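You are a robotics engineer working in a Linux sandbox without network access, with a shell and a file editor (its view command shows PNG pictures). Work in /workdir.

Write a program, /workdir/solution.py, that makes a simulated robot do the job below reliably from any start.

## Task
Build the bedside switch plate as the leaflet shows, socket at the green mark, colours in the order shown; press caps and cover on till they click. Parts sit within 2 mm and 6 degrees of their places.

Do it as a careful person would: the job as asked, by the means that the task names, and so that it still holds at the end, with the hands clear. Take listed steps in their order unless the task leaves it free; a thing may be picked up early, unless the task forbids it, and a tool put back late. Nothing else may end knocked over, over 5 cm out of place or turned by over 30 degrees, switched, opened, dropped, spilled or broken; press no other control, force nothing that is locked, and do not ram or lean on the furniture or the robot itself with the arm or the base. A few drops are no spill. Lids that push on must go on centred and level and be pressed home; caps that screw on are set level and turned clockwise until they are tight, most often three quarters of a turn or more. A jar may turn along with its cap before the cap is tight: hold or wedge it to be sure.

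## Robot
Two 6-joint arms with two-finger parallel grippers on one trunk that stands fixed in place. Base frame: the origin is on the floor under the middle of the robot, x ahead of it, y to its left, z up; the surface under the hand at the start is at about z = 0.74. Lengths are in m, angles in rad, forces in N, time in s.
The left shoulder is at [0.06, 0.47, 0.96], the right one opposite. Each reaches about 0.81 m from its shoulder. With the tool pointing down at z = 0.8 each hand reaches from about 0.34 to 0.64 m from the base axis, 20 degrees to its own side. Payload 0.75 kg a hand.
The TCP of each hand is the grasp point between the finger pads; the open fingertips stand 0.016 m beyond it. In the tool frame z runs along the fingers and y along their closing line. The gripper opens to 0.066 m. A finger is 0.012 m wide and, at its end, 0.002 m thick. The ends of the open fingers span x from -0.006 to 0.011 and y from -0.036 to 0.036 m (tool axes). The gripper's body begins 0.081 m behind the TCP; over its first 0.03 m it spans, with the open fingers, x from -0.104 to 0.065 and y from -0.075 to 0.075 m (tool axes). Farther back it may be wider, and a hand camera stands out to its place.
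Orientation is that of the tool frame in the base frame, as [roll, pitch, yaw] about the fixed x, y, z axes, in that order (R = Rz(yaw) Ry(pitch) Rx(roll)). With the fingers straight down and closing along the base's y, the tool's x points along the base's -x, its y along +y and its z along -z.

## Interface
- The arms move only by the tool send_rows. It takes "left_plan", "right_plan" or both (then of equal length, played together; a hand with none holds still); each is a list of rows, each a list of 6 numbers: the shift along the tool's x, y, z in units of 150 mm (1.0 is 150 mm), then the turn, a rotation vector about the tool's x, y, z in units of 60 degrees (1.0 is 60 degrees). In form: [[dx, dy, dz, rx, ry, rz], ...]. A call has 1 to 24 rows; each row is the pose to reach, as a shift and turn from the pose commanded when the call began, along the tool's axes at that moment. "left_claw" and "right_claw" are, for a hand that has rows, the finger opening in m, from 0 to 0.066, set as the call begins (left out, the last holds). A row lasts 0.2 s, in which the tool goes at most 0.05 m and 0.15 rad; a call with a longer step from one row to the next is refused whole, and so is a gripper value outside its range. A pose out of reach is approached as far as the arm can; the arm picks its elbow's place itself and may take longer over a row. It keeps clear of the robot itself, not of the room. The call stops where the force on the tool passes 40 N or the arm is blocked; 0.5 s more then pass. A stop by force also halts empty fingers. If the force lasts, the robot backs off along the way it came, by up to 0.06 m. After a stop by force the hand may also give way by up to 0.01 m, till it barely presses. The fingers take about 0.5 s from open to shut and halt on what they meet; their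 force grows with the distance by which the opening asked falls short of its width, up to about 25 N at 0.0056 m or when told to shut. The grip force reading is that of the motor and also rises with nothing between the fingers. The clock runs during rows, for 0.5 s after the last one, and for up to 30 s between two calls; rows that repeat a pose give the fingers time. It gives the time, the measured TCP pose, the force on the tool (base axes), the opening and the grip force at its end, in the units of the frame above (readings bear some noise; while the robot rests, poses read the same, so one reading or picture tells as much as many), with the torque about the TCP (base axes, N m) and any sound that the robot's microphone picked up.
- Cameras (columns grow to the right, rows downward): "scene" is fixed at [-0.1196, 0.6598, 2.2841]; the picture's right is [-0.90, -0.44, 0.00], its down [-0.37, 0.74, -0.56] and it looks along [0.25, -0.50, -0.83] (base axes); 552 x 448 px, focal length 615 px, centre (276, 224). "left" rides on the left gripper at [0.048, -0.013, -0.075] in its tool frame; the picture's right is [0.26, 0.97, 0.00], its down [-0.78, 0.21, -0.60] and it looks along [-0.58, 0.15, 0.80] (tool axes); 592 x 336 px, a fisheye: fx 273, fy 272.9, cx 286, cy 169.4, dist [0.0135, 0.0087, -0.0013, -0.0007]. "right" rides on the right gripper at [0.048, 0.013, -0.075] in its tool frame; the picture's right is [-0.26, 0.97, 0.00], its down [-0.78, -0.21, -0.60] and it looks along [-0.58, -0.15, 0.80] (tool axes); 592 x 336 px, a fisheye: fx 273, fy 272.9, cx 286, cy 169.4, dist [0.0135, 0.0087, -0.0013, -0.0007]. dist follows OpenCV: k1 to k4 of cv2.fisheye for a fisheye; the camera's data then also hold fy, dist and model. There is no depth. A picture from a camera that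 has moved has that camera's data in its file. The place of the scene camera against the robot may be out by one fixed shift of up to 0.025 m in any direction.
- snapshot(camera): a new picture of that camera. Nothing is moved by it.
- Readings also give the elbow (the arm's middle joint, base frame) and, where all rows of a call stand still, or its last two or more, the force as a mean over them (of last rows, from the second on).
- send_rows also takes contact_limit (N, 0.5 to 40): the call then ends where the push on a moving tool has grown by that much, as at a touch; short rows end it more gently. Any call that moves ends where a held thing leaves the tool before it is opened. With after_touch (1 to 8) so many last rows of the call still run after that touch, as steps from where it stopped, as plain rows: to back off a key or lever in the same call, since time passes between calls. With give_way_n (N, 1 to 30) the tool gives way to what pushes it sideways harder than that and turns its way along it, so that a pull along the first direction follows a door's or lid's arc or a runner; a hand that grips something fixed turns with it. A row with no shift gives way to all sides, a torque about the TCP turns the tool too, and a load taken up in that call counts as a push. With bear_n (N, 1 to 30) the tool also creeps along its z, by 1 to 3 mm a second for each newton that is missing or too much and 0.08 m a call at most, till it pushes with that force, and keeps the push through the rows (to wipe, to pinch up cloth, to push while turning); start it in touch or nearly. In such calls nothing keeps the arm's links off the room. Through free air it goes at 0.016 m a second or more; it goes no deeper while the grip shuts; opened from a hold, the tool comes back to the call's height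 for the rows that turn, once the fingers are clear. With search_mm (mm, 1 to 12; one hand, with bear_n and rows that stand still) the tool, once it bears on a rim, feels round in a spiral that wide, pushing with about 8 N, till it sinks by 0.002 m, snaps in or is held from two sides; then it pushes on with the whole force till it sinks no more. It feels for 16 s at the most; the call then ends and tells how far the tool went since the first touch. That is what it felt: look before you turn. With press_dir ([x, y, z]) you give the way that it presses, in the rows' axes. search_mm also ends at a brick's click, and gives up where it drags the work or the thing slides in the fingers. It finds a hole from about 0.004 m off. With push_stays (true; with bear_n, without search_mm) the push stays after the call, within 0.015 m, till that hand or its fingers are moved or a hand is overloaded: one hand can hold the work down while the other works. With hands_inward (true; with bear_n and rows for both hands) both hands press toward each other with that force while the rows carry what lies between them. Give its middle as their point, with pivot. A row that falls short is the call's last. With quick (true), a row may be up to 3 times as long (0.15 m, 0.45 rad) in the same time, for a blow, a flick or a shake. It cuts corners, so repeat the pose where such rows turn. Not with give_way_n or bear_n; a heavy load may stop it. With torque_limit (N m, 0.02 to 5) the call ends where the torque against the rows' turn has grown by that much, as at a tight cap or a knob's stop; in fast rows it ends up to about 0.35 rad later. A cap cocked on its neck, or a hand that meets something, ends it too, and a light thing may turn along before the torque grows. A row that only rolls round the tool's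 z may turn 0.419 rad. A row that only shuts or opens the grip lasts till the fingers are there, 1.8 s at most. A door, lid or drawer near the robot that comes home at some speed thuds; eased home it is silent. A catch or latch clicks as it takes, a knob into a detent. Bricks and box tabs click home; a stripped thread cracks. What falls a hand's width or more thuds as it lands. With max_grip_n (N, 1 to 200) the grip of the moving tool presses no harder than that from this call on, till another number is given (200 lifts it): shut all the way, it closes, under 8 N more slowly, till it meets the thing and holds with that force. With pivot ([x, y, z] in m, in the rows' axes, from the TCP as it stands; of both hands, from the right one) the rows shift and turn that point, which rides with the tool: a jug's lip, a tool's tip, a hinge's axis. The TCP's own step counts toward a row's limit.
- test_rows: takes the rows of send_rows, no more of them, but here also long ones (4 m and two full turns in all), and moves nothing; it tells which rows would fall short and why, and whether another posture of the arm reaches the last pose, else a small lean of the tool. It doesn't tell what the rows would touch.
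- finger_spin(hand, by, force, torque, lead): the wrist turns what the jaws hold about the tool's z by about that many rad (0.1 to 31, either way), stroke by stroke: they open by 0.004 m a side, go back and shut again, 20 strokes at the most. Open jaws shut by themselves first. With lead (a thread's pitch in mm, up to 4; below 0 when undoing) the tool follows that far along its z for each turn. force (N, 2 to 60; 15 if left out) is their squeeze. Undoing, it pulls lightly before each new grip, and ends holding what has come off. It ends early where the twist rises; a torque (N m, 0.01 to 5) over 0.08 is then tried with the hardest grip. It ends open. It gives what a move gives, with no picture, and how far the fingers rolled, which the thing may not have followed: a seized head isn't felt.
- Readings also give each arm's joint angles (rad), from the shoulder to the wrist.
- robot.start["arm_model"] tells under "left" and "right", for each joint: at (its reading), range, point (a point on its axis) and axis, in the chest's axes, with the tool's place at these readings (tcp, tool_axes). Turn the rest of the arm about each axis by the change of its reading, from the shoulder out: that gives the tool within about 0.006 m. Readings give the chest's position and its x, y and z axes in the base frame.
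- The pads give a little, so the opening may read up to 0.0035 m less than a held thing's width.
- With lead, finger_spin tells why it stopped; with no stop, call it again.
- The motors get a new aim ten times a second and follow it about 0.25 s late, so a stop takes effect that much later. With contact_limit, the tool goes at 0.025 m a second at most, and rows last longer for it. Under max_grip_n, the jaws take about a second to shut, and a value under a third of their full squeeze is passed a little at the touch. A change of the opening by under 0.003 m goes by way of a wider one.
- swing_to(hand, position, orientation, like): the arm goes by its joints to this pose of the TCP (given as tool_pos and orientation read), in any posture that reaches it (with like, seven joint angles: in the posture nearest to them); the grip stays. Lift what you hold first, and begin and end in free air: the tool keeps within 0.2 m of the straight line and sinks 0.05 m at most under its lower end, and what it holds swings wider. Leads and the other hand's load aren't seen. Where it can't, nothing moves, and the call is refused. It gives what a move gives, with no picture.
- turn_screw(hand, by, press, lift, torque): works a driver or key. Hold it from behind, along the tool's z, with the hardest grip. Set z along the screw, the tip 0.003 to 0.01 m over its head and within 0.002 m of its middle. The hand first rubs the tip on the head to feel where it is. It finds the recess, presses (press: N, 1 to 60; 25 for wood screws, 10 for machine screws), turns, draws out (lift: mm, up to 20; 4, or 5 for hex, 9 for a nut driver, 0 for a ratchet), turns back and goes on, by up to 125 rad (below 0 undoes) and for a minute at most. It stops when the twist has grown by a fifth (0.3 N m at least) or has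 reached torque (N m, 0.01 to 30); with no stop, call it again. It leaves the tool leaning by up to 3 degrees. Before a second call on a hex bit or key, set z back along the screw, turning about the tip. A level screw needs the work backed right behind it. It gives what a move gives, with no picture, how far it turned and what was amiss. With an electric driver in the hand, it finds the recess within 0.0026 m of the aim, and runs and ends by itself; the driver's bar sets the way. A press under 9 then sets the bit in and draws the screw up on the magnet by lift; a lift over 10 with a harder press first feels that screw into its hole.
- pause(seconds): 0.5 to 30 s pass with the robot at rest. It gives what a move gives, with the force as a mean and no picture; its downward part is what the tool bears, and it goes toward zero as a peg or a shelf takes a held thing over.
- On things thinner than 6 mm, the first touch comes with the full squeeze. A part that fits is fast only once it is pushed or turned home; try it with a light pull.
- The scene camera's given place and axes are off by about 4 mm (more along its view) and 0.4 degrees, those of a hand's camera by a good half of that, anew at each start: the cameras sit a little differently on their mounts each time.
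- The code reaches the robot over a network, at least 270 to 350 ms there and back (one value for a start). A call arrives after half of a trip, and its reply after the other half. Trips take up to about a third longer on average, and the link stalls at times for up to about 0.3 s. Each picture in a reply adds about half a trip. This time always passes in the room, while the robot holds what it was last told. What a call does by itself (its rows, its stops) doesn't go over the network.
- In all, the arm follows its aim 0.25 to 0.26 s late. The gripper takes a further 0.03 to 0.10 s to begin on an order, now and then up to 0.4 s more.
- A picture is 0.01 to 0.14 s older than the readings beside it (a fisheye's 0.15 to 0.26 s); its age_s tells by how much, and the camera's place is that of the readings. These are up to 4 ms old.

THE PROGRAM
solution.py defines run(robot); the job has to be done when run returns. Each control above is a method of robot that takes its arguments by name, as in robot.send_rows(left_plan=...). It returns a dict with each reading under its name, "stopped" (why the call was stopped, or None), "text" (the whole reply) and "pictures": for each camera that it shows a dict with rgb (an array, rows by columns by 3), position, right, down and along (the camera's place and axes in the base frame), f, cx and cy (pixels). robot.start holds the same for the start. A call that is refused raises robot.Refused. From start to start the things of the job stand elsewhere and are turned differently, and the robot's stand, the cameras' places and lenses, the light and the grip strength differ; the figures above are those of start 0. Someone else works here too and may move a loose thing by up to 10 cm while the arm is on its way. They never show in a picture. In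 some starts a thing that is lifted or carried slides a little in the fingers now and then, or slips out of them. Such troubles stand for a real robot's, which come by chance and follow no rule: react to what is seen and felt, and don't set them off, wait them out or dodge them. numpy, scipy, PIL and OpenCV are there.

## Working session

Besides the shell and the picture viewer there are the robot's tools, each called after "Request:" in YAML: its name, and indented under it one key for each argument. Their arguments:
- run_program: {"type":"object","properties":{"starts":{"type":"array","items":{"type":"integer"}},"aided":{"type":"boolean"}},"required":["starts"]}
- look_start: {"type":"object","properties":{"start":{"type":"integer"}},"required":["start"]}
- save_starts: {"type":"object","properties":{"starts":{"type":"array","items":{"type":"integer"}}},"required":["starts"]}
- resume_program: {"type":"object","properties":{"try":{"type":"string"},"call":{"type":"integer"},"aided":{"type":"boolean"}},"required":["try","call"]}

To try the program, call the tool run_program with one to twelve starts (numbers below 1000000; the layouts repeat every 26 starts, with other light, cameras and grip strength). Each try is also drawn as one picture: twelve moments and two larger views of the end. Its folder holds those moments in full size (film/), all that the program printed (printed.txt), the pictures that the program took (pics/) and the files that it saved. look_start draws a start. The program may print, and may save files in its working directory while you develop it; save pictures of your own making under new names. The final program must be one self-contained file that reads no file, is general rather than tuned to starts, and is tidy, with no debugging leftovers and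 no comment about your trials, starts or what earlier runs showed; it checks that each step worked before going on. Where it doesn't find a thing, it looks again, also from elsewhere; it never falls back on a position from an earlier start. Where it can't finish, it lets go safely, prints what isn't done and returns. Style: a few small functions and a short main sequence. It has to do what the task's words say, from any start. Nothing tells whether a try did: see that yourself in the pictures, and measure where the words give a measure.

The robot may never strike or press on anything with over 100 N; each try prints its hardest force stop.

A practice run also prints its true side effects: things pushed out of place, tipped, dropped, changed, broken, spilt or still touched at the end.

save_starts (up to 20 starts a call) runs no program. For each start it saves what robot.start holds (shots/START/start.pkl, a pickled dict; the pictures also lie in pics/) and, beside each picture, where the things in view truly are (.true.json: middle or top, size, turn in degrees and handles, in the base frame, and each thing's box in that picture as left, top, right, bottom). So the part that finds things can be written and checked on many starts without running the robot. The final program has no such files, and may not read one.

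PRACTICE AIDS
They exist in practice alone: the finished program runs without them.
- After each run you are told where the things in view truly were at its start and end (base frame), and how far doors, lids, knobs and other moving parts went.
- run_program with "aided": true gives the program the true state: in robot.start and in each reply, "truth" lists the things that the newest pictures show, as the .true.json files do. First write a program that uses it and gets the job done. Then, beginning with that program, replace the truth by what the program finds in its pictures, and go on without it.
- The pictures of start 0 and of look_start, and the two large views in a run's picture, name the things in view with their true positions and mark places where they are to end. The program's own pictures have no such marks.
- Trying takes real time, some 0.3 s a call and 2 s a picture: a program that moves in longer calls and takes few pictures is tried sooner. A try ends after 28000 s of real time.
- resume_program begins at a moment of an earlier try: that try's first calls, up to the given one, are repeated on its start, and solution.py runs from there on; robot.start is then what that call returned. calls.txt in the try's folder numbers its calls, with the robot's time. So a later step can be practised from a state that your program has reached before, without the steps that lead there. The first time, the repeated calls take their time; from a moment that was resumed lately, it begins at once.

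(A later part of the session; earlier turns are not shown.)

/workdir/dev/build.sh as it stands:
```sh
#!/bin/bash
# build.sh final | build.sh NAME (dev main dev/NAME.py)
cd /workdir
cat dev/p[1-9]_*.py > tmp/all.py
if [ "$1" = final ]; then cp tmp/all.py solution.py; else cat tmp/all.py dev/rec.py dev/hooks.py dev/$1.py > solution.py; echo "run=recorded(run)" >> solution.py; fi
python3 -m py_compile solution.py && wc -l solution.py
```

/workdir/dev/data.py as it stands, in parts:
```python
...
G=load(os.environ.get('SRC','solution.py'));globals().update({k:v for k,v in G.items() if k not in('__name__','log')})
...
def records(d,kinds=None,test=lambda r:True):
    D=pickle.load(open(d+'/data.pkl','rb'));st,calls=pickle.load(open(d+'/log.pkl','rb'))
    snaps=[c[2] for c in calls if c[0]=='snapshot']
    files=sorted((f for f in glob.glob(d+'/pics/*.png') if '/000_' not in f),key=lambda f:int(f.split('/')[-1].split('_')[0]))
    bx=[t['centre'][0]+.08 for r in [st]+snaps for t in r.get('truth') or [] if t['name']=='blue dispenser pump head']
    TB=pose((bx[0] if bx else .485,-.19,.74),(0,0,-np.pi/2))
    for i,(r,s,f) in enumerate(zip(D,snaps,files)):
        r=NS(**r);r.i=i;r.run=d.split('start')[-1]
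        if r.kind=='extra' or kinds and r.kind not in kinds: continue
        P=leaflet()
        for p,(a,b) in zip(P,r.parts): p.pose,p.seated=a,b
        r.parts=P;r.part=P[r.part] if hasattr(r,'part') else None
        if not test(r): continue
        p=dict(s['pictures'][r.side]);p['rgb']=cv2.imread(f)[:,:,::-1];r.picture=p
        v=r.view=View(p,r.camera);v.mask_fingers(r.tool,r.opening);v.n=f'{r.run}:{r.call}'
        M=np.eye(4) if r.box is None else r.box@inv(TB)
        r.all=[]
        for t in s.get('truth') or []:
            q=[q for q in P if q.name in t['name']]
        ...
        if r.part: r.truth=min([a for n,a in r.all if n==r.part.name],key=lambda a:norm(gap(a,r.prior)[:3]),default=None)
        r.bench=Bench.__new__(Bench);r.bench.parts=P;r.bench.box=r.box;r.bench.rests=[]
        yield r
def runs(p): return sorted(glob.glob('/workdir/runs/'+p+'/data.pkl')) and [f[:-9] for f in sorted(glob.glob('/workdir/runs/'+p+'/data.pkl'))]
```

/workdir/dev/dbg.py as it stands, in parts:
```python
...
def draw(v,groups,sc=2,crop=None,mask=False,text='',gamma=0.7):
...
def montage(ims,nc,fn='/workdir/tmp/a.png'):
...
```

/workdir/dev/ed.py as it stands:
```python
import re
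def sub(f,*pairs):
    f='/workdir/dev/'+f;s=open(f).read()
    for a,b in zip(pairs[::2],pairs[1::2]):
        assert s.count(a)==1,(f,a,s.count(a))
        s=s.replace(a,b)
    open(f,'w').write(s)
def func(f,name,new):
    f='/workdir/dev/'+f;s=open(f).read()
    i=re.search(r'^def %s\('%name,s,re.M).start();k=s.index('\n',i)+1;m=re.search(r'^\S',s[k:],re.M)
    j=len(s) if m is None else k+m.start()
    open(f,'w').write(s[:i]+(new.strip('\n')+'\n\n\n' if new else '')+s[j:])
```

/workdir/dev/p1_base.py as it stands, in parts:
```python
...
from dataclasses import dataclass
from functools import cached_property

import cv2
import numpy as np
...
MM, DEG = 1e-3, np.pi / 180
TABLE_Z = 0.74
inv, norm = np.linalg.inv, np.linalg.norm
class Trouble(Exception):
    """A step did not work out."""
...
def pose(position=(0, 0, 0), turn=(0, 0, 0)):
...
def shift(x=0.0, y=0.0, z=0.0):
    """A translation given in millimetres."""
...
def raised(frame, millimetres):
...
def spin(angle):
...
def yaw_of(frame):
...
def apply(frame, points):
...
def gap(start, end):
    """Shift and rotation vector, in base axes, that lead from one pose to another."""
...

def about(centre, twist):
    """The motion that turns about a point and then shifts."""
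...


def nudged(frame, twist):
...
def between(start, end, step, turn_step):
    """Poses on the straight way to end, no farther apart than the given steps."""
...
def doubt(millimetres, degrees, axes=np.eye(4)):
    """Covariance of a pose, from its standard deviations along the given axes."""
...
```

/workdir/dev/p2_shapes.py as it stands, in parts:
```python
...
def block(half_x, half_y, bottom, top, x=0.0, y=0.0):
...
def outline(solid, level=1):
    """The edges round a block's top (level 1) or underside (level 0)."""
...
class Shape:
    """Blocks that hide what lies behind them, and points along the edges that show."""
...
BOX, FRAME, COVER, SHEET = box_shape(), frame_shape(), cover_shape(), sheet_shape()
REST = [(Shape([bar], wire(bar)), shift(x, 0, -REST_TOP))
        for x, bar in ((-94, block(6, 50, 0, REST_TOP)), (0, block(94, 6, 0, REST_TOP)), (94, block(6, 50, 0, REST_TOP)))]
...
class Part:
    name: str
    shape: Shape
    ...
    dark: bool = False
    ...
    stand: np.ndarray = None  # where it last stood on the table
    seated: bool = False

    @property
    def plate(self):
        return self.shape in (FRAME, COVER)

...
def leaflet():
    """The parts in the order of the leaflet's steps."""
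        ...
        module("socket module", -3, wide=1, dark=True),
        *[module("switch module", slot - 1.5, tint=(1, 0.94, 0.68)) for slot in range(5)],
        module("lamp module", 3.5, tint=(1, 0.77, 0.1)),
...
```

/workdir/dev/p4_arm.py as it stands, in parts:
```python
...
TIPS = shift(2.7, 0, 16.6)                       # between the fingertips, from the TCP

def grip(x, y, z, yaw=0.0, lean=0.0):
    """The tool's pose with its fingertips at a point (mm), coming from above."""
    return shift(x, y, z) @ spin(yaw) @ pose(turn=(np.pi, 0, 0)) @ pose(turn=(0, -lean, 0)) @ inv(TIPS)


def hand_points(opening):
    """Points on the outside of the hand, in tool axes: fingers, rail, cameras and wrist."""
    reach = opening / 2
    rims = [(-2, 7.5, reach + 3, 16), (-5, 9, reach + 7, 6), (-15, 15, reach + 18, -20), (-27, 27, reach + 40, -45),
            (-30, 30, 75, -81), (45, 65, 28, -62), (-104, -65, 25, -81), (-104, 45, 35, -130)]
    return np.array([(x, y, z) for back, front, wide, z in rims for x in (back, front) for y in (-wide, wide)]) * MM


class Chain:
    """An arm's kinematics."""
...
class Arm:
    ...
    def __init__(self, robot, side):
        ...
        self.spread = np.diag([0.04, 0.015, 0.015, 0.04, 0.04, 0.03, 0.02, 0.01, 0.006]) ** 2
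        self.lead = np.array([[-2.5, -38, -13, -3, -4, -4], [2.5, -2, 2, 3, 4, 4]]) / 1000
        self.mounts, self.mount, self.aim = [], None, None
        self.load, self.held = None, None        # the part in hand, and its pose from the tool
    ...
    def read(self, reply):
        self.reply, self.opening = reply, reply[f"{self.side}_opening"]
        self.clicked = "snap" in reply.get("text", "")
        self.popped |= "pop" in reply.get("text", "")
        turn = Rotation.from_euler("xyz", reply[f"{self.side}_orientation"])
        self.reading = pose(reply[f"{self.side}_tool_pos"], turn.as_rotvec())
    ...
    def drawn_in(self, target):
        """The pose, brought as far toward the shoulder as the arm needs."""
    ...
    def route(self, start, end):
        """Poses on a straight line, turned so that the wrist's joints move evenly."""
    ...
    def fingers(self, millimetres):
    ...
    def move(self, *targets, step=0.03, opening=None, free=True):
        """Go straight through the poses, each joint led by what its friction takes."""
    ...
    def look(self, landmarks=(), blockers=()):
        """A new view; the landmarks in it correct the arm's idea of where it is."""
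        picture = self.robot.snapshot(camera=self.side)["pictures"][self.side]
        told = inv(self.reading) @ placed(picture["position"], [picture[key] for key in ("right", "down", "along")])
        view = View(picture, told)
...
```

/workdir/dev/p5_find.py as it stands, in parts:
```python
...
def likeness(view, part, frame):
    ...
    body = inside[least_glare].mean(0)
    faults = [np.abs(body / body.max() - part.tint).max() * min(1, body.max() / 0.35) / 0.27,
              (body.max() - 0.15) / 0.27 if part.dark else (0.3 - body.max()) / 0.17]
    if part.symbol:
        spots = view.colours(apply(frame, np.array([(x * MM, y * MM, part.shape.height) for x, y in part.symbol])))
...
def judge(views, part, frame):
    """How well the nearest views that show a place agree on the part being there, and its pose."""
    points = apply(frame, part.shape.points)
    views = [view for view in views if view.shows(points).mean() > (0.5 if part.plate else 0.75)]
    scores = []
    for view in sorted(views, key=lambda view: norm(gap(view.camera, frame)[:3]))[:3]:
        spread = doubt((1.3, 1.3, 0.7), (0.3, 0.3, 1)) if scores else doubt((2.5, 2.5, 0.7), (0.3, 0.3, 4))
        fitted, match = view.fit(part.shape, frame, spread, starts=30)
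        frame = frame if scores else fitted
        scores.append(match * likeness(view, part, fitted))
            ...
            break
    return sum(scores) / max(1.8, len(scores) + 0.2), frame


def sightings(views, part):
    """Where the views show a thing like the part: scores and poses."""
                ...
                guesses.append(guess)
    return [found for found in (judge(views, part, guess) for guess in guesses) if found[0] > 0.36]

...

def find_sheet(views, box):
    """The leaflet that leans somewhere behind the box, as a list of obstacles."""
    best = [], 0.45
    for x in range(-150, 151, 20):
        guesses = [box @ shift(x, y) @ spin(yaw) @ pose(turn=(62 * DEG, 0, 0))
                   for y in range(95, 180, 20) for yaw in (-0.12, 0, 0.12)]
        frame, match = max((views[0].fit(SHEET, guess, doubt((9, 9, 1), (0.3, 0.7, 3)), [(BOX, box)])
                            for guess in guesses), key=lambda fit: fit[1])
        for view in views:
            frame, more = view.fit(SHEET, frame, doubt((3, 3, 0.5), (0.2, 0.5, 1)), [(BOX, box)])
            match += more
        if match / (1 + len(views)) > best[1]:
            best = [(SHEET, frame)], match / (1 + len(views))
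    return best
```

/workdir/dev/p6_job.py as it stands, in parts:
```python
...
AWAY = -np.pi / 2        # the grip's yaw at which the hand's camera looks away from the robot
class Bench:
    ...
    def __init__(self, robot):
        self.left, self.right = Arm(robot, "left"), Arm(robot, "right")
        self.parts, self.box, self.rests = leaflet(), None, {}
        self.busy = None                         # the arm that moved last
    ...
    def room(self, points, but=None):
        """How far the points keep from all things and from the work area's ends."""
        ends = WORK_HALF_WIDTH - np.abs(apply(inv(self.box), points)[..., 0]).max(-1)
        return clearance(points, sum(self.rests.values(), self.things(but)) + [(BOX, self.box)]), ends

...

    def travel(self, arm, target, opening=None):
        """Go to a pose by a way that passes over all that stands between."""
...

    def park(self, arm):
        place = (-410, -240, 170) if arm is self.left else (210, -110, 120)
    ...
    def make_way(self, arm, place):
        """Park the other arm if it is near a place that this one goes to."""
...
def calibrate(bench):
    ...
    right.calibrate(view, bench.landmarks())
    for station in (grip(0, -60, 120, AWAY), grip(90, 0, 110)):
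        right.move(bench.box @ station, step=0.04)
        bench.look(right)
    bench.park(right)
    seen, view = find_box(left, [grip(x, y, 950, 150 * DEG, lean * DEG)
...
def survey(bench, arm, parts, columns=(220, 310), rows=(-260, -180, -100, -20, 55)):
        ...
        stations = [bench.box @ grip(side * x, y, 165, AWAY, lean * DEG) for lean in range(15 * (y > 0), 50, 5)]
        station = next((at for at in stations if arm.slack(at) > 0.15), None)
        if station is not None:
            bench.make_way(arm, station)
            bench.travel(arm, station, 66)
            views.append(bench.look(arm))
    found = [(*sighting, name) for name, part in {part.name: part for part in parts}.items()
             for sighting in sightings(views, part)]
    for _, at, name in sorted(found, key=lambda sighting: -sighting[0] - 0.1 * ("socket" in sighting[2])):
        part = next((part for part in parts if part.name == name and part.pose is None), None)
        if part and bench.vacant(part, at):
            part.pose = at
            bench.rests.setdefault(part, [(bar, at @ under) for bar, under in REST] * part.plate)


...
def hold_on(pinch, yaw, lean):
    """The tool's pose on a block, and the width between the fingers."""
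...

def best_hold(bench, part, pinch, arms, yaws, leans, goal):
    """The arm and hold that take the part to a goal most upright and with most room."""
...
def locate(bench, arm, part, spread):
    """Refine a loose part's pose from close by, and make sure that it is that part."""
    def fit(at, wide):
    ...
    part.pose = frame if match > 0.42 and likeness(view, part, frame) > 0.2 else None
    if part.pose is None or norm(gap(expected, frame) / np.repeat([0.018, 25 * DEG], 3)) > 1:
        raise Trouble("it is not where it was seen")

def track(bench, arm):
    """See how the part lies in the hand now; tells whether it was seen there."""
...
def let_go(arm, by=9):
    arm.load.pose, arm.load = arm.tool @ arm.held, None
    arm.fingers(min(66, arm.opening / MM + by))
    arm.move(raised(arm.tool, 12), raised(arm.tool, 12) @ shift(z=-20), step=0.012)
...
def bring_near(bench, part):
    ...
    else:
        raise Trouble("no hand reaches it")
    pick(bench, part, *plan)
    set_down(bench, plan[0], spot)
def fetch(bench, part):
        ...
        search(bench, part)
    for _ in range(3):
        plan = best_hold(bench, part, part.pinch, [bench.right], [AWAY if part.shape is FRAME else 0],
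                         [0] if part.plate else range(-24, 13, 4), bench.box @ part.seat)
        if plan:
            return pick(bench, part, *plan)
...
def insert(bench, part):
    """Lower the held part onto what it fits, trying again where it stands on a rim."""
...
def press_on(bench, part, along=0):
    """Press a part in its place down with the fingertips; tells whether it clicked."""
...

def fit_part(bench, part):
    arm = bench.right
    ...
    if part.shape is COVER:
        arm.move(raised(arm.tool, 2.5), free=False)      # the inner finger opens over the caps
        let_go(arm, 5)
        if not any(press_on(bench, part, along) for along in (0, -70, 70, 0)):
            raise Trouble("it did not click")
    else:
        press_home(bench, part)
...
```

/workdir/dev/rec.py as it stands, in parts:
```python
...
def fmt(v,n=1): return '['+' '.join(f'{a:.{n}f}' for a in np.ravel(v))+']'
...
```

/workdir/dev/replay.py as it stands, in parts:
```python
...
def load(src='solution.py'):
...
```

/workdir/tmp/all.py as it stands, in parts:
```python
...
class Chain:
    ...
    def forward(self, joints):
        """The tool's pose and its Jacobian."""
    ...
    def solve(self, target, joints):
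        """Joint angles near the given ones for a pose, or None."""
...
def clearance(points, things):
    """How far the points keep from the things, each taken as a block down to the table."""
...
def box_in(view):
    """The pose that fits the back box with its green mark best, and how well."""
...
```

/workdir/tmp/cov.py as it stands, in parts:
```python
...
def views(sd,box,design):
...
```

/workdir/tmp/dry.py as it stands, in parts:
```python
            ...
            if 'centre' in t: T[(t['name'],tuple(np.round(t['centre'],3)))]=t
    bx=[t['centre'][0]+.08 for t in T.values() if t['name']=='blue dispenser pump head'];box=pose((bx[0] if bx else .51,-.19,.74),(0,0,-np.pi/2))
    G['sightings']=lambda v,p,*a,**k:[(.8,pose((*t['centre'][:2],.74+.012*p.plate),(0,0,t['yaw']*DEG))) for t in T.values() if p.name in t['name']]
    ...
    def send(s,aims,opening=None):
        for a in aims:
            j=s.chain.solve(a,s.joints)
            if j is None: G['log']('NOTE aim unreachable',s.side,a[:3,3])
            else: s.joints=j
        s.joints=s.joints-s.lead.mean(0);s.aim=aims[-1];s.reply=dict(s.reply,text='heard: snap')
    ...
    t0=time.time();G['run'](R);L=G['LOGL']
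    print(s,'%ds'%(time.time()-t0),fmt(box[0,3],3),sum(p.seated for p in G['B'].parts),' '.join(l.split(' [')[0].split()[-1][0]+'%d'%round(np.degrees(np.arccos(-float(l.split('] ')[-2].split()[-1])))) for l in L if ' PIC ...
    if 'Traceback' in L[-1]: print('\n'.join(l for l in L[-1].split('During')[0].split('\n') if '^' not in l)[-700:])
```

```bash
cd /workdir; cat > tmp/e.py <<'EOF'
import sys;sys.path.insert(0,'dev')
from ed import *
sub('p2_shapes.py','(1, 0.94, 0.68)','(1, 0.95, 0.77)',
'''    seated: bool = False
''','''    seated: bool = False
    mistaken: tuple = ()      # poses at which it was sought in vain
    tried: tuple = ()         # tool poses at which it was reached for
''')
sub('p5_find.py','''    faults = [np.abs(body / body.max() - part.tint).max() * min(1, body.max() / 0.35) / 0.27,
              (body.max() - 0.15) / 0.27 if part.dark else (0.3 - body.max()) / 0.17]
''','''    shade = body.max()
    hue = np.abs(body / shade - part.tint).max() * min(1, shade / 0.4)
    faults = [hue / 0.42, (shade - 0.17) / 0.27] if part.dark else [hue / 0.29, (0.3 - shade) / 0.19]
''','''    for view in sorted(views, key=lambda view: norm(gap(view.camera, frame)[:3]))[:3]:
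        spread = doubt((1.3, 1.3, 0.7), (0.3, 0.3, 1)) if scores else doubt((2.5, 2.5, 0.7), (0.3, 0.3, 4))
        fitted, match = view.fit(part.shape, frame, spread, starts=30)
''','''    narrow, wide = doubt((1.3, 1.3, 0.7), (0.3, 0.3, 1)), doubt((2.5, 2.5, 0.7), (0.3, 0.3, 4))
    for view in views:
        fitted, match = view.fit(part.shape, frame, narrow if scores else wide, starts=30)
''','''    scores = []
''','''    views, scores = sorted(views, key=lambda view: norm(gap(view.camera, frame)[:3]))[:4], []
''','''    return sum(scores) / max(1.8, len(scores) + 0.2), frame
''','''    score = sum(scores) / max(1.5, len(scores) + 0.2)
    if score < 0.38:
        return 0, frame
    clutter = [view.fit(part.shape, frame @ shift(x, y), narrow, starts=10)[1]
               for view in views[:2] for x, y in ((22, 0), (-22, 0), (0, 22), (0, -22))]
    return score - 0.7 * np.mean(clutter), frame
''','"""How well the nearest views that show a place agree on the part being there, and its pose."""',
'"""How much better the part matches at a place than beside it in the nearest views, and its pose."""',
'if found[0] > 0.36]','if found[0] > 0.19]','''match / (1 + len(views))
    return best
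''','''match / (1 + len(views))
    return best[0]
''')
sub('p4_arm.py','''        self.lead = np.array([[-2.5, -38, -13, -3, -4, -4], [2.5, -2, 2, 3, 4, 4]]) / 1000
''','''        self.lead = LEAD.copy()
''','''

def grip(''','''LEAD = np.array([[-2.5, -38, -13, -3, -4, -4],    # how far a joint's aim has to be ahead of it,
                 [2.5, -2, 2, 3, 4, 4]]) / 1000  # going down and going up


def grip(''','''        self.clicked = "snap" in reply.get("text", "")
        self.popped |= "pop" in reply.get("text", "")
''','''        self.clicked = "snap" in reply["text"]
        self.popped |= "pop" in reply["text"]
''','''        picture = self.robot.snapshot(camera=self.side)["pictures"][self.side]
''','''        reply = self.robot.snapshot(camera=self.side)
        picture = reply["pictures"][self.side]
        self.popped |= "pop" in reply["text"]
''')
sub('p6_job.py','self.parts, self.box, self.rests = leaflet(), None, {}','''self.parts, self.box = leaflet(), None
        self.fixed = []                          # shapes and poses of the box, the leaflet and the rests''',
'sum(self.rests.values(), self.things(but)) + [(BOX, self.box)]','self.things(but) + self.fixed',
'''    for station in (grip(0, -60, 120, AWAY), grip(90, 0, 110)):
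        right.move(bench.box @ station, step=0.04)
        bench.look(right)
''','''    right.move(bench.box @ grip(0, -60, 120, AWAY), step=0.04)
    bench.fixed = [(BOX, bench.box)] + find_sheet([view, bench.look(right)], bench.box)
    right.move(bench.box @ grip(90, 0, 110), step=0.04)
    bench.look(right)
''','''    found = [(*sighting, name) for name, part in {part.name: part for part in parts}.items()
             for sighting in sightings(views, part)]
    for _, at, name in sorted(found, key=lambda sighting: -sighting[0] - 0.1 * ("socket" in sighting[2])):
''','''    found = [(score + 0.1 * (part.shape.half[0] > 0.02) - 0.15 * times_near(at, part.mistaken), at, name)
             for name, part in {part.name: part for part in parts}.items() for score, at in sightings(views, part)]
    for _, at, name in sorted(found, key=lambda sighting: -sighting[0]):
''','''            part.pose = at
            bench.rests.setdefault(part, [(bar, at @ under) for bar, under in REST] * part.plate)
''','''            if part.plate and part.stand is None:
                bench.fixed += [(bar, at @ under) for bar, under in REST]
            part.pose = part.stand = at
''','''    if part.pose is None or norm(gap(expected, frame) / np.repeat([0.018, 25 * DEG], 3)) > 1:
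''','''    if part.pose is None or not times_near(frame, [expected]):
        part.mistaken += (expected,)
''','''    arm.load.pose, arm.load = arm.tool @ arm.held, None
''','''    """Take the strain off the held part, open the fingers a little and rise."""
    arm.move(arm.tool, free=False)
    arm.load.pose, arm.load = arm.tool @ arm.held, None
''','''        raise Trouble("no hand reaches it")
''','''        part.pose, part.mistaken = None, part.mistaken + (part.pose,)
        raise Trouble("no hand reaches it")
''','''        arm.move(raised(arm.tool, 2.5), free=False)      # the inner finger opens over the caps
        let_go(arm, 5)
        if not any(press_on(bench, part, along) for along in (0, -70, 70, 0)):
            raise Trouble("it did not click")
''','''        press_cover(bench, part)
''','''def fit_part(''','''def press_cover(bench, cover):
    """Let the cover go with the fingertips clear of the caps, and press on its rails."""
    arm = bench.right
    for _ in range(3):
        over_caps = (inv(bench.box @ cover.seat) @ arm.tool @ TIPS)[2, 3] / MM - cover.entry
        if over_caps < 1.5:
            arm.move(raised(arm.tool, 2.5 - over_caps))
    let_go(arm, 5)
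    if not any(press_on(bench, cover, along) for along in (0, -70, 70, 0)):
        raise Trouble("it did not click")


def fit_part(''')
sub('p1_base.py','''def about(''','''def times_near(frame, others):
    """How many of the other poses are much the same as this one."""
    return sum(norm(gap(frame, other) / np.repeat([0.018, 20 * DEG], 3)) < 1 for other in others)


def about(''')
func('p6_job.py','best_hold','''
def best_hold(bench, part, pinch, arms, yaws, leans, goal, squeeze=np.inf):
    """The arm and hold that take the part to a goal most upright and with most room.

    Holds that have been tried count as worse; those that lack more room than squeeze are left out.
    """
    options = []
    for yaw in yaws:
        for lean in np.array(leans) * DEG:
            hold, width = hold_on(pinch, yaw, lean)
            points = np.vstack([apply(at @ hold, hand_points(width + 9)) for at in (part.pose, goal)])
            things, ends = bench.room(points[points[:, 2] > TABLE_Z + 0.08 * part.plate], part)
            cost = abs(lean) + 0.1 * abs(yaw) + 2 * abs(np.sin(2 * yaw)) + 0.4 * times_near(part.pose @ hold, part.tried)
            cost += 60 * max(0, 0.008 - things) + 20 * max(0, -ends)
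            options += [(cost, arm, hold, width) for arm in arms if min(things, ends / 5) > -squeeze]
    least, best = np.inf, None
    for cost, arm, hold, width in sorted(options, key=lambda option: option[0]):
        if cost < least:
            slack = arm.slack(*(near for at in (part.pose @ hold, goal @ hold)
                                for near in (at, raised(at, 45), at @ shift(z=-55))))
            cost += 1.5 * max(0, 0.5 - slack)
            if slack > 0.08 and cost < least:
                least, best = cost, (arm, hold, width)
    return best
''')
func('p6_job.py','pick','''
def reach_for(bench, part, arm, hold, width):
    """Bring the open fingers round the part, looking at it twice on the way."""
    bench.make_way(arm, part.pose)
    bench.travel(arm, part.pose @ hold @ shift(z=-55), 66)
    part.tried += (part.pose @ hold,)
    roomy = bench.room(apply(part.pose @ hold, hand_points(width + 18)), part)[0] > 0.006 and part.shape is not FRAME
    for back, spread in ((20, 5), (0, 1.5)):
        locate(bench, arm, part, spread)
        target = part.pose @ hold @ shift(z=-back)
        arm.move(target, opening=min(66, width + (18 if roomy else 9)), step=0.012, free=back > 0)
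        if gap(target, arm.tool)[2] > (11 if back else 5) * MM:
            raise Trouble("the hand is blocked")


def pick(bench, part, arm, hold, width):
    reach_for(bench, part, arm, hold, width)
    arm.fingers(0)
    if not 0.7 * width - 2 < arm.opening / MM < width + 1.5:
        raise Trouble("the fingers did not close on it")
    arm.load = part
    arm.held = nudged(inv(hold), gap(inv(hold), inv(arm.tool) @ part.pose) * (1, 0, 1, 0, 1, 0))
    if part.pose[2, 3] < TABLE_Z + 0.02:
        part.stand = part.pose
    arm.move(raised(arm.tool, 12), step=0.012)
    if not track(bench, arm):
        raise Trouble("it is not seen in the hand")
''')
sub('p6_job.py','''    for _ in range(3):
        plan = best_hold(bench, part, part.pinch, [bench.right], [AWAY if part.shape is FRAME else 0],
                         [0] if part.plate else range(-24, 13, 4), bench.box @ part.seat)
''','''    movable = not part.plate and part.pose[2, 3] < TABLE_Z + 0.02
    for squeeze in (0.002, 0.01, np.inf):
        plan = best_hold(bench, part, part.pinch, [bench.right], [AWAY if part.shape is FRAME else 0],
                         range(-24, 13, 4) if movable else [0], bench.box @ part.seat, squeeze if movable else np.inf)
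''')
sub('data.py','r.bench.rests=[]','r.bench.fixed=[(BOX,r.box)]')
EOF
python3 tmp/e.py; dev/build.sh m3; python3 - <<'EOF'
import re,glob,numpy as np
Z={0:[],1:[]}
for f in glob.glob('/workdir/runs/014*/dev.txt'):
    k=None
    for l in open(f):
        if ' PICK ' in l: k=-2
        elif ' move ' in l and k is not None:
            k+=1
            if k in Z: Z[k].append(float(re.findall(r'\[([-0-9. ]+)\]',l)[1].split()[2]))
for k,z in Z.items(): print(k,len(z),np.percentile(z,[0,2,10,50,90,95]),sorted(z)[-9:])
EOF
cat >> tmp/lay.txt <<'EOF'
EOF
python3 - <<'EOF'
s=open('/workdir/tmp/dry.py').read()
s=s.replace("box=pose((bx[0] if bx else .51,-.19,.74),(0,0,-np.pi/2))","""box=pose((.535 if int(s) in (3,12) else .485,-.19,.74),(0,0,-np.pi/2))
    sh={0:(-15,144,-1),1:(56,114,-6),2:(-71,118,-1),3:(30,150,0),4:(46,107,8),5:(-113,139,1),6:(86,95,-7),7:(22,146,3),8:(-31,107,2),9:(119,132,7),10:(70,105,-9),11:(25,116,-1),12:(-111,105,-1),13:(31,120,-2),14:(87,101,-7),15:(-39,130,-6),16:(73,113,-11),17:(85,130,7),18:(14,106,-4),19:(-14,131,-5)}[int(s)]
    G['find_sheet']=lambda *a:[(SHEET,box@shift(*sh[:2])@spin(sh[2]*DEG)@pose(turn=(62*DEG,0,0)))]""").replace("if 'TROUBLE' in l or 'NOTE' in l]","if 'TROUBLE' in l or 'NOTE a' in l]")
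open('/workdir/tmp/dry.py','w').write(s)
EOF
seq 0 19|xargs -P2 -n2 python3 tmp/dry.py
```

```text
1258 solution.py
0 206 [-5.7   -4.46  -2.05   0.3    2.2    3.025] [3.4, 3.5, 3.5, 3.6, 3.8, 4.5, 5.7, 7.5, 15.1]
1 206 [-8.4  -4.97 -2.1   0.2   2.    2.9 ] [3.2, 3.3, 3.5, 4.6, 6.7, 8.8, 8.8, 10.7, 12.6]
2 9s [0.485] 16 r0 l15 r0 r4 l0 r0 l0 r0 l0 r0 l20 r0 l10 r0 r0 r0 r0 r0 r24 r0 r0 r0 []
0 10s [0.485] 16 r0 l40 r0 l0 r0 r12 l5 r0 l5 r0 l5 r0 r25 r0 r0 r0 r0 r12 r8 r0 r0 r0 []
1 10s [0.485] 16 r0 l40 r0 r8 l0 r0 l0 r0 l0 r0 l0 r0 l20 r0 r0 r4 r0 r0 r0 r0 r0 r0 []
3 13s [0.535] 16 r0 l45 r12 r25 r4 l40 r0 l20 r0 l20 r0 l20 r0 l35 r0 r12 r4 r0 r0 r16 r0 r0 r0 []
4 9s [0.485] 16 r0 l15 r0 r12 r12 l0 r0 l0 r0 l50 r0 r25 r0 r0 r0 r0 r8 r8 r0 r0 r0 []
Not fitted: blue rocker, black rocker, orange lens, cover plate (it is nowhere to be seen).
6 16s [0.485] 12 r0 l30 r0 r12 l0 r0 l0 r0 l0 r0 l0 r0 r30 r0 r0 r12 r0 r0 ['TROUBLE it is nowhere to be seen', 'TROUBLE it is nowhere to be seen', 'TROUBLE it is nowhere to be seen', 'TROUBLE it is nowhere to be seen']
5 10s [0.485] 16 r0 l15 r0 r12 l0 r0 l5 r0 l5 r0 l5 r0 r30 r0 r0 r0 r0 r4 r4 r0 r0 r0 []
7 10s [0.485] 16 r0 l30 r0 r4 l0 r0 l0 r0 l0 r0 l25 r0 l30 r0 r0 r0 r0 r0 r0 r0 r0 r0 []
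8 10s [0.485] 16 r0 l0 r0 r8 l0 r0 l0 r0 l0 r0 l30 r0 r35 r0 r0 r4 r0 r0 r12 r0 r0 r0 []
10 10s [0.485] 16 r0 l15 r0 r12 r12 r8 l5 r0 l35 r0 l0 r0 r0 r0 r0 r0 r15 r12 r0 r0 r0 []
9 11s [0.485] 16 r0 l55 r0 r8 l0 r0 l0 r0 l0 r0 l25 r0 r35 r0 r0 r12 r0 r12 r0 r0 r0 r0 []
11 11s [0.485] 16 r0 l45 r0 r8 l0 r0 l10 r0 l5 r0 l30 r0 l30 r0 r0 r0 r0 r12 r0 r0 r0 r0 []
12 12s [0.535] 16 r0 l20 r12 r25 r4 l25 r0 l15 r0 l25 r0 l15 r0 l45 r0 r12 r4 r0 r4 r0 r0 r0 r0 []
14 13s [0.485] 16 r0 l40 r0 l20 r0 r8 l0 r0 l0 r0 l0 r0 r40 r0 r0 r0 r0 r4 r4 r0 r0 r0 []
13 10s [0.485] 16 r0 l10 r0 r12 l0 r0 l0 r0 l0 r0 l0 r0 l30 r0 r0 r0 r0 r4 r24 r0 r0 r0 []
15 11s [0.485] 16 r0 l25 r0 r8 l0 r0 l10 r0 l5 r0 l10 r0 l35 r0 r0 r0 r0 r0 r0 r0 r0 r0 []
16 10s [0.485] 16 r0 l15 r0 r8 r12 l10 r0 l5 r0 l10 r0 r30 r0 r0 r0 r0 r0 r24 r0 r0 r0 []
18 10s [0.485] 16 r0 l35 r0 r0 l0 r0 l0 r0 l0 r0 l0 r0 r12 r0 r8 r0 r0 r0 r0 r0 r0 []
17 11s [0.485] 16 r0 l25 r0 r0 l0 r0 l0 r0 l0 r0 l0 r0 r25 r0 r0 r0 r0 r12 r0 r0 r0 r0 []
19 11s [0.485] 16 r0 l15 r0 r12 l0 r0 l0 r0 l0 r0 l30 r0 r25 r0 r0 r4 r0 r0 r8 r0 r0 r0 []
```

```bash
cd /workdir; cat > tmp/l4.py <<'EOF'
import sys;sys.path.insert(0,'dev')
from data import *
ims=[]
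for d,c,sh in (('013_start6',None,(86,95,-7)),('014_start40',392,(87,101,-7)),('014_start36',371,(70,105,-9))):
  for r in records('runs/'+d,['locate'],lambda r:r.part.name=='blue rocker'):
    S=r.box@shift(*sh[:2])@spin(sh[2]*DEG)@pose(turn=(62*DEG,0,0))
    S2,m=r.view.fit(SHEET,S,doubt((8,8,1),(.3,1,2)))
    H=apply(inv(S2)@r.tool,hand_points(r.opening*1e3))*1e3;k=[clearance(h[None]*MM,[(SHEET,np.eye(4))]) for h in H]
    print(d,r.call,'part in sheet',fmt(apply(inv(S),r.result[0][:3,3])*1e3,0),fmt(gap(S,S2)*U,0),'%.2f'%m,'nearest',fmt(hand_points(r.opening*1e3)[np.argmin(k)]*1e3,0),fmt(H[np.argmin(k)],0))
    if r.args[0]>2 and len(ims)<3 and r.call!=398: ims.append(draw(r.view,[([(SHEET,S)],[]),([(SHEET,S2)],[])],.84))
montage(ims,3)
EOF
python3 tmp/l4.py
```

```text
013_start6 474 part in sheet [195 37 -70] [-3 5 -0 -0 1 -0] 0.34 nearest [-104 -25 -81] [107 202 -37]
013_start6 476 part in sheet [195 37 -70] [5 2 0 -0 0 1] 0.16 nearest [-104 -25 -81] [108 170 -38]
014_start40 390 part in sheet [276 23 -44] [9 1 -0 0 -1 1] 0.28 nearest [-30 -75 -81] [202 174 -7]
014_start40 392 part in sheet [275 22 -45] [5 0 0 -0 -0 4] 0.17 nearest [-30 -75 -81] [209 157 -17]
014_start40 398 part in sheet [276 23 -45] [14 -9 -0 0 -1 2] 0.23 nearest [-27 -73 -45] [200 130 -18]
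014_start40 400 part in sheet [276 23 -44] [20 0 0 -0 0 2] 0.19 nearest [-30 -75 -81] [210 131 -13]
014_start36 369 part in sheet [303 27 -48] [15 1 -0 -0 -0 2] 0.31 nearest [-30 -75 -81] [220 164 -13]
014_start36 371 part in sheet [303 27 -48] [12 -1 -0 -0 -0 3] 0.22 nearest [-30 -75 -81] [229 139 -24]
```

View /workdir/tmp/a.png

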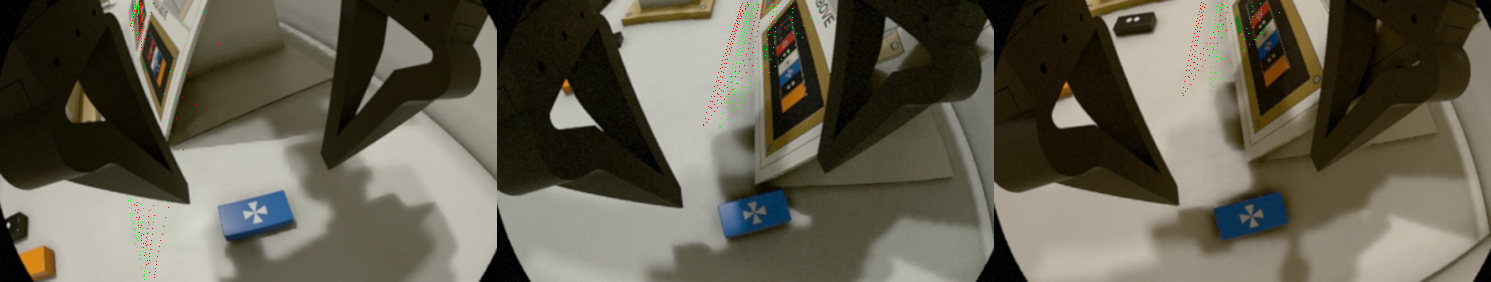

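```bash
cd /workdir; cat > tmp/l5.py <<'EOF'
import sys;sys.path.insert(0,'dev')
from data import *
ims=[]
for d in ('013_start6','014_start40'):
    R=list(records('runs/'+d,['look','survey'],lambda r:r.i<26 and r.side=='right'))
    V=[R[0].view,R[1].view];V[0].camera=R[1].box@inv(box_in(V[0])[0])@V[0].camera
    L=find_sheet(V,R[1].box);print(fmt(inv(R[1].box)@L[0][1],3))
    ims+=[draw(v,[(L,[])],.84,text=v.n) for v in (V[0],R[2].view,R[7].view)]
montage(ims,3)
EOF
python3 tmp/l5.py
```

```text
[0.994 0.052 -0.098 0.086 -0.111 0.471 -0.875 0.095 0.000 0.881 0.474 -0.002 0.000 0.000 0.000 1.000]
[0.992 0.058 -0.113 0.087 -0.126 0.497 -0.858 0.101 0.006 0.866 0.501 0.002 0.000 0.000 0.000 1.000]
```

View /workdir/tmp/a.png

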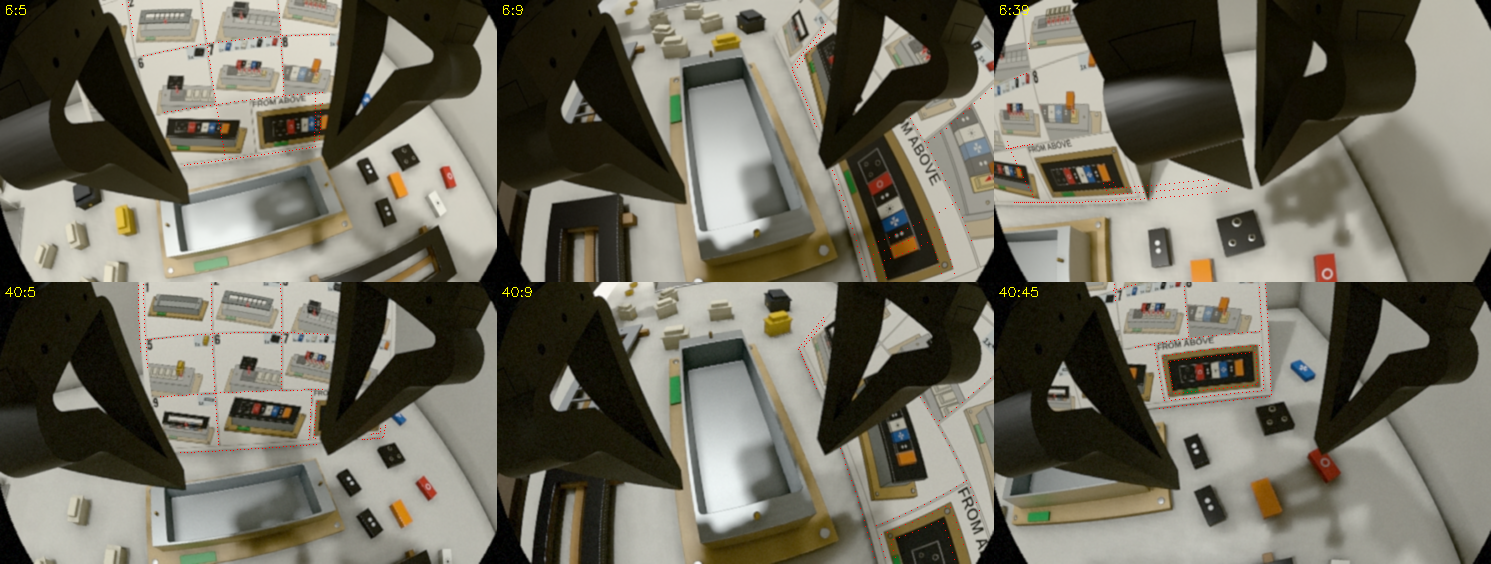

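```bash
cd /workdir; cat > tmp/l6.py <<'EOF'
import sys;sys.path.insert(0,'dev')
from data import *
ims=[]
for d,sh in (('014_start40',(87,101,-7)),):
  R=list(records('runs/'+d,['locate','check_seated','track'],lambda r:r.side=='right' and r.call>270 and (r.kind=='locate' and r.args[0]>2 or r.kind=='track' and r.call in range(378,388) or r.call in range(407,412))))
  for r in R:
    S=r.box@shift(*sh[:2])@spin(sh[2]*DEG)@pose(turn=(62*DEG,0,0))
    ims.append(draw(r.view,[([(SHEET,S)],[])],.63,text=r.view.n+' '+r.part.name))
montage(ims[:12],4)
EOF
python3 tmp/l6.py
```

```text
(no output)
```

View /workdir/tmp/a.png

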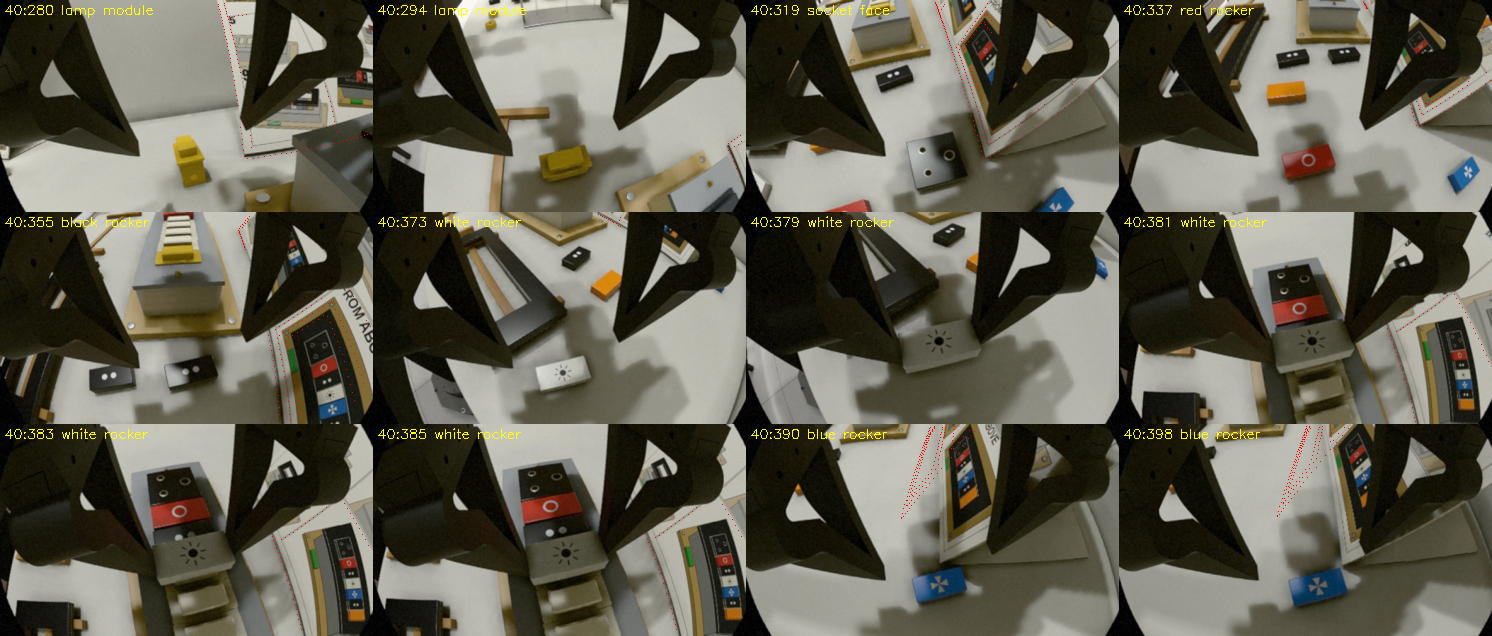

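```bash
cd /workdir; cat > tmp/e.py <<'EOF'
import sys;sys.path.insert(0,'dev')
from ed import *
sub('p2_shapes.py','''REST = [''','''SHEET_WITH_MARGIN = Shape([block(224, 164, -2, 12, 0, 152)], outline(block(224, 164, -2, 12, 0, 152)), 50.0)
REST = [''')
func('p5_find.py','find_sheet','''
def find_sheet(views, box):
    """The leaflet that leans somewhere behind the box, as a list of obstacles."""
    best, most = [], 0.45
    for x in range(-160, 161, 16):
        guesses = [box @ shift(x, y) @ spin(yaw) @ pose(turn=(62 * DEG, 0, 0))
                   for y in range(90, 180, 17) for yaw in (-0.15, -0.05, 0.05, 0.15)]
        frame, _ = max((views[0].fit(SHEET, guess, doubt((7, 7, 0.5), (0.2, 0.4, 2.5)), [(BOX, box)])
                        for guess in guesses), key=lambda fit: fit[1])
        match = np.mean([view.fit(SHEET, frame, doubt((4, 4, 1), (0.2, 0.5, 1)), [(BOX, box)])[1] for view in views])
        SH.append((match,frame))
        if match > most:
            best, most = [(SHEET_WITH_MARGIN, frame)], match
    return best
SH=[]
''')
func('p4_arm.py','hand_points','''
def hand_points(opening):
    """Points on the outside of the hand, in tool axes: fingers, rail, cameras and wrist."""
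    reach = opening / 2
    rims = [(-2, 7.5, reach + 3, 16), (-5, 9, reach + 7, 6), (-15, 15, reach + 18, -20), (-27, 27, reach + 40, -45),
            (-30, 30, 75, -81), (45, 65, 28, -62), (-104, -65, 25, -81), (-104, 45, 35, -130), (-40, 40, 40, -200)]
    return np.array([(x, y, z) for back, front, wide, z in rims
                     for x in np.linspace(back, front, 2 + int(front - back) // 30) for y in (-wide, wide)]) * MM
''')
s=open('/workdir/dev/p6_job.py').read()
a=s.index('    def travel(');b=s.index('    def park(')
s=s[:a]+'''    def detour(self, arm, target, points, height, depth):
        """A way with the hand's points above a height, and across no farther back than depth (mm)."""
        ends = [arm.drawn_in(raised(at, max(0, height - (apply(at, points)[:, 2].min() - TABLE_Z) / MM)))
                for at in (arm.tool, target)]
        beyond = [apply(inv(self.box), at[:3, 3])[1] - depth * MM for at in ends]
        corners = ends[:1] + [pose(-by * self.box[:3, 1]) @ at for at, by in zip(ends, beyond) if by > 0] + ends[1:]
        return [at for start, end in zip(corners, corners[1:]) for at in arm.route(start, end)]

    def travel(self, arm, target, opening=None):
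        """Go to a pose over all that stands between, and round the leaflet."""
        self.busy, points = arm, hand_points(opening or arm.opening / MM)
        if arm.load:
            points = np.vstack([points, apply(arm.held, arm.load.shape.points)])
        best, most = None, -np.inf
        for height, depth in product(range(45, 130, 7), (1000, 50, 0)):
            way = self.detour(arm, target, points, height, depth)
            swept = [apply(at, points) for a, b in zip(way, way[1:]) for at in between(a, b, 0.008, 0.1)]
            room = self.room(np.vstack(swept), arm.load)[0]
            if room > most + MM:
                best, most = way, room
            if most > 0.012:
                break
        arm.move(*best, target, opening=opening, step=0.03 if arm.load else 0.04)

'''+s[b:]
open('/workdir/dev/p6_job.py','w').write(s)
sub('p1_base.py','from functools import cached_property\n','from functools import cached_property\nfrom itertools import product\n')
sub('p6_job.py','''    right.move(bench.box @ grip(0, -60, 120, AWAY), step=0.04)
    bench.fixed = [(BOX, bench.box)] + find_sheet([view, bench.look(right)], bench.box)
    right.move(bench.box @ grip(90, 0, 110), step=0.04)
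    bench.look(right)
''','''    views = [view]
    for station in (grip(-150, -110, 165, AWAY), grip(0, -60, 120, AWAY), grip(190, -100, 165, AWAY), grip(90, 0, 110)):
        right.move(right.drawn_in(bench.box @ station), step=0.04)
        views.append(bench.look(right))
    bench.fixed = [(BOX, bench.box)] + find_sheet(views, bench.box)
''','''        station = next((at for at in stations if arm.slack(at) > 0.15), None)
        if station is not None:
''','''        station = next((at for at in stations if arm.slack(at) > 0.15), None)
        if station is not None and bench.room(apply(station, hand_points(66)))[0] > 0.012:
''')
EOF
python3 tmp/e.py; dev/build.sh m3
cat > tmp/l3.py <<'EOF'
import sys;sys.path.insert(0,'dev')
from data import *
import time
for d in [x for p in sys.argv[1:] for x in runs(p)]:
    R=list(records(d,['look','survey'],lambda r:r.i<26));box=R[1].box
    R[0].view.camera=box@inv(box_in(R[0].view)[0])@R[0].view.camera;t=time.time()
    near=lambda x,y:min(R[5:],key=lambda r:norm(gap(r.tool,box@grip(x,y,165,AWAY))[:3])).view
    V=[R[0].view,near(-150,-110),R[1].view,near(190,-100),R[2].view]
    SH.clear();L=find_sheet(V,box);f=L[0][1]
    print(d[-7:],'%.2f/%.2f'%(max(m for m,_ in SH),max(m for m,g in SH if norm(gap(f,g)[:3])>.02)),fmt(np.r_[(inv(box)@f)[:2,3]*1e3,yaw_of(inv(box)@f)/DEG],0),'%ds'%(time.time()-t),flush=True)
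EOF
python3 tmp/l3.py '014*' > tmp/o1 & python3 tmp/l3.py '013*' ; wait; cat tmp/o1
```

```text
1272 solution.py
_start1 0.60/0.56 [59 119 -4] 8s
start10 0.60/0.51 [67 100 -10] 11s
_start2 0.49/0.43 [-72 114 -2] 8s
_start4 0.57/0.52 [47 113 7] 9s
_start5 0.77/0.65 [-120 135 1] 8s
_start6 0.57/0.54 [-17 106 -7] 8s
_start7 0.57/0.50 [20 144 1] 8s
_start8 0.68/0.60 [-33 100 3] 8s
_start9 0.75/0.56 [115 128 6] 8s
start36 0.74/0.50 [67 99 -10] 9s
start37 0.72/0.50 [25 116 -2] 10s
start38 0.58/0.45 [-114 102 -1] 8s
start39 0.72/0.49 [31 120 -2] 9s
start40 0.77/0.50 [90 106 -6] 9s
start41 0.69/0.54 [-37 121 -5] 8s
start42 0.71/0.50 [73 116 -11] 8s
start43 0.73/0.48 [89 135 7] 9s
start44 0.68/0.47 [14 106 -5] 8s
start45 0.72/0.57 [-15 123 -4] 8s
```

```bash
cd /workdir; cat > tmp/e.py <<'EOF'
import sys;sys.path.insert(0,'dev')
from ed import *
sub('p5_find.py','        SH.append((match,frame))\n','','SH=[]\n','','[], 0.45','[], 0.4')
s=open('/workdir/tmp/dry.py').read()
s=s.replace('6:(86,95,-7)','6:(-17,106,-7)').replace("lambda *a:[(SHEET,box","lambda *a:[(SHEET_WITH_MARGIN,box")
s=s.replace("""            j=s.chain.solve(a,s.joints)
""","""            j=s.chain.solve(a,s.joints)
            if j is not None: CL.append((clearance(apply(s.chain.forward(j-s.lead.mean(0))[0],hand_points(s.opening*1e3)),[(SHEET,G['find_sheet']()[0][1])]),sum(p.seated for p in G['B'].parts)))
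""").replace("    W=[0];","    CL=[];W=[0];").replace("fmt(box[0,3],3),","'cl%d@%d'%(min(CL)[0]*1e3,min(CL)[1]),")
open('/workdir/tmp/dry.py','w').write(s)
EOF
python3 tmp/e.py; dev/build.sh m3;seq 0 19|xargs -P2 -n2 python3 tmp/dry.py | sed 's/ r0//g'
```

```text
1270 solution.py
2 12s cl23@6 16 l15 r4 l0 l0 l0 l20 l10 r24 []
0 12s cl50@1 16 l40 l0 r12 l5 l5 l5 r25 r12 r8 []
1 13s cl17@8 16 l40 r8 l0 l0 l0 l0 l20 r4 r4 []
3 16s cl56@1 16 l45 r12 r25 r4 l40 l20 l20 l20 l35 r12 r4 r16 []
4 12s cl20@7 16 l15 r12 r12 l0 l0 l50 r25 r8 r8 []
6 13s cl4@12 16 l30 r12 l0 l0 l0 l0 r30 r12 r25 r12 []
5 12s cl55@8 16 l15 r12 l0 l5 l5 l5 r30 r4 r4 []
7 12s cl22@12 16 l30 r4 l0 l0 l0 l25 l30 r8 []
8 12s cl15@6 16 l0 r8 l0 l0 l0 l45 r35 r4 r4 r12 []
10 13s cl4@12 16 l15 r12 r12 r8 l5 l35 l0 r5 r4 []
9 13s cl40@10 16 l55 r8 l0 l0 l0 l25 r35 r12 r12 []
11 13s cl20@8 16 l45 r8 l0 l10 l5 l30 l30 r8 r12 []
12 14s cl25@8 16 l20 r12 r25 r4 l25 l20 l25 l25 l45 r25 r12 r4 r4 []
14 15s cl4@12 16 l40 l20 r8 l0 l0 l0 r40 r4 r4 []
13 12s cl42@10 16 l10 r12 l0 l0 l0 l0 l30 r4 r24 []
15 12s cl17@10 16 l25 r8 l0 l10 l5 l10 l35 []
16 11s cl18@8 16 l15 r8 r12 l10 l5 l10 r30 r24 []
18 11s cl26@8 16 l35 l0 l0 l0 l0 r12 r8 []
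17 12s cl43@10 16 l25 l0 l0 l0 l0 r25 r12 []
19 12s cl34@8 16 l15 r12 l0 l0 l0 l30 r25 r4 r8 []
```

```bash
cd /workdir; cat > tmp/e.py <<'EOF'
import sys;sys.path.insert(0,'dev')
from ed import *
sub('p2_shapes.py','SHEET_WITH_MARGIN = Shape([block(224, 164, -2, 12, 0, 152)], outline(block(224, 164, -2, 12, 0, 152)), 50.0)','SHEET_WITH_MARGIN = Shape([block(230, 170, -2, 18, 0, 152)], [])')
sub('p6_job.py','''            points = np.vstack([apply(at @ hold, hand_points(width + 9)) for at in (part.pose, goal)])
''','''            points = np.vstack([apply(at @ hold, hand_points(width + 9)) for at in (part.pose, goal)]
                               + [apply(part.pose @ hold @ shift(z=-55), hand_points(66))])
''')
EOF
python3 tmp/e.py; dev/build.sh m3;echo 6 10 14 1 8 16|xargs -P2 -n3 python3 tmp/dry.py
```

```text
1271 solution.py
1 14s cl20@8 16 r0 l40 r0 r8 l0 r0 l0 r0 l0 r0 l0 r0 l20 r0 r12 r4 r0 r0 r0 r0 r0 r0 []
Not fitted: blue rocker, black rocker, orange lens, cover plate (out of the right arm's reach).
6 17s cl24@12 12 r0 l40 r0 r12 l0 r0 l0 r0 l0 r0 l0 r0 r30 r0 r0 r12 r0 r0 r25 r0 r0 r0 r0 r0 r0 r0 ["TROUBLE out of the right arm's reach", "TROUBLE out of the right arm's reach", "TROUBLE out of the right arm's reach", "TROUBLE out of the right arm's reach"]
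8 13s cl15@6 16 r0 l0 r0 r8 l0 r0 l0 r0 l0 r0 l45 r0 r35 r0 r4 r4 r0 r0 r12 r0 r0 r0 []
10 12s cl16@12 16 r0 l15 r0 r12 r12 r8 l5 r0 l35 r0 l0 r0 r0 r0 r0 r0 r15 r8 r0 r0 r0 []
16 12s cl22@8 16 r0 l15 r0 r8 r12 l10 r0 l5 r0 l10 r0 r30 r0 r0 r0 r0 r0 r24 r0 r0 r0 []
14 16s cl4@12 16 r0 l40 r0 l20 r0 r8 l0 r0 l0 r0 l0 r0 r40 r0 r15 r0 r0 r0 r4 r0 r0 r0 r0 r0 []
```

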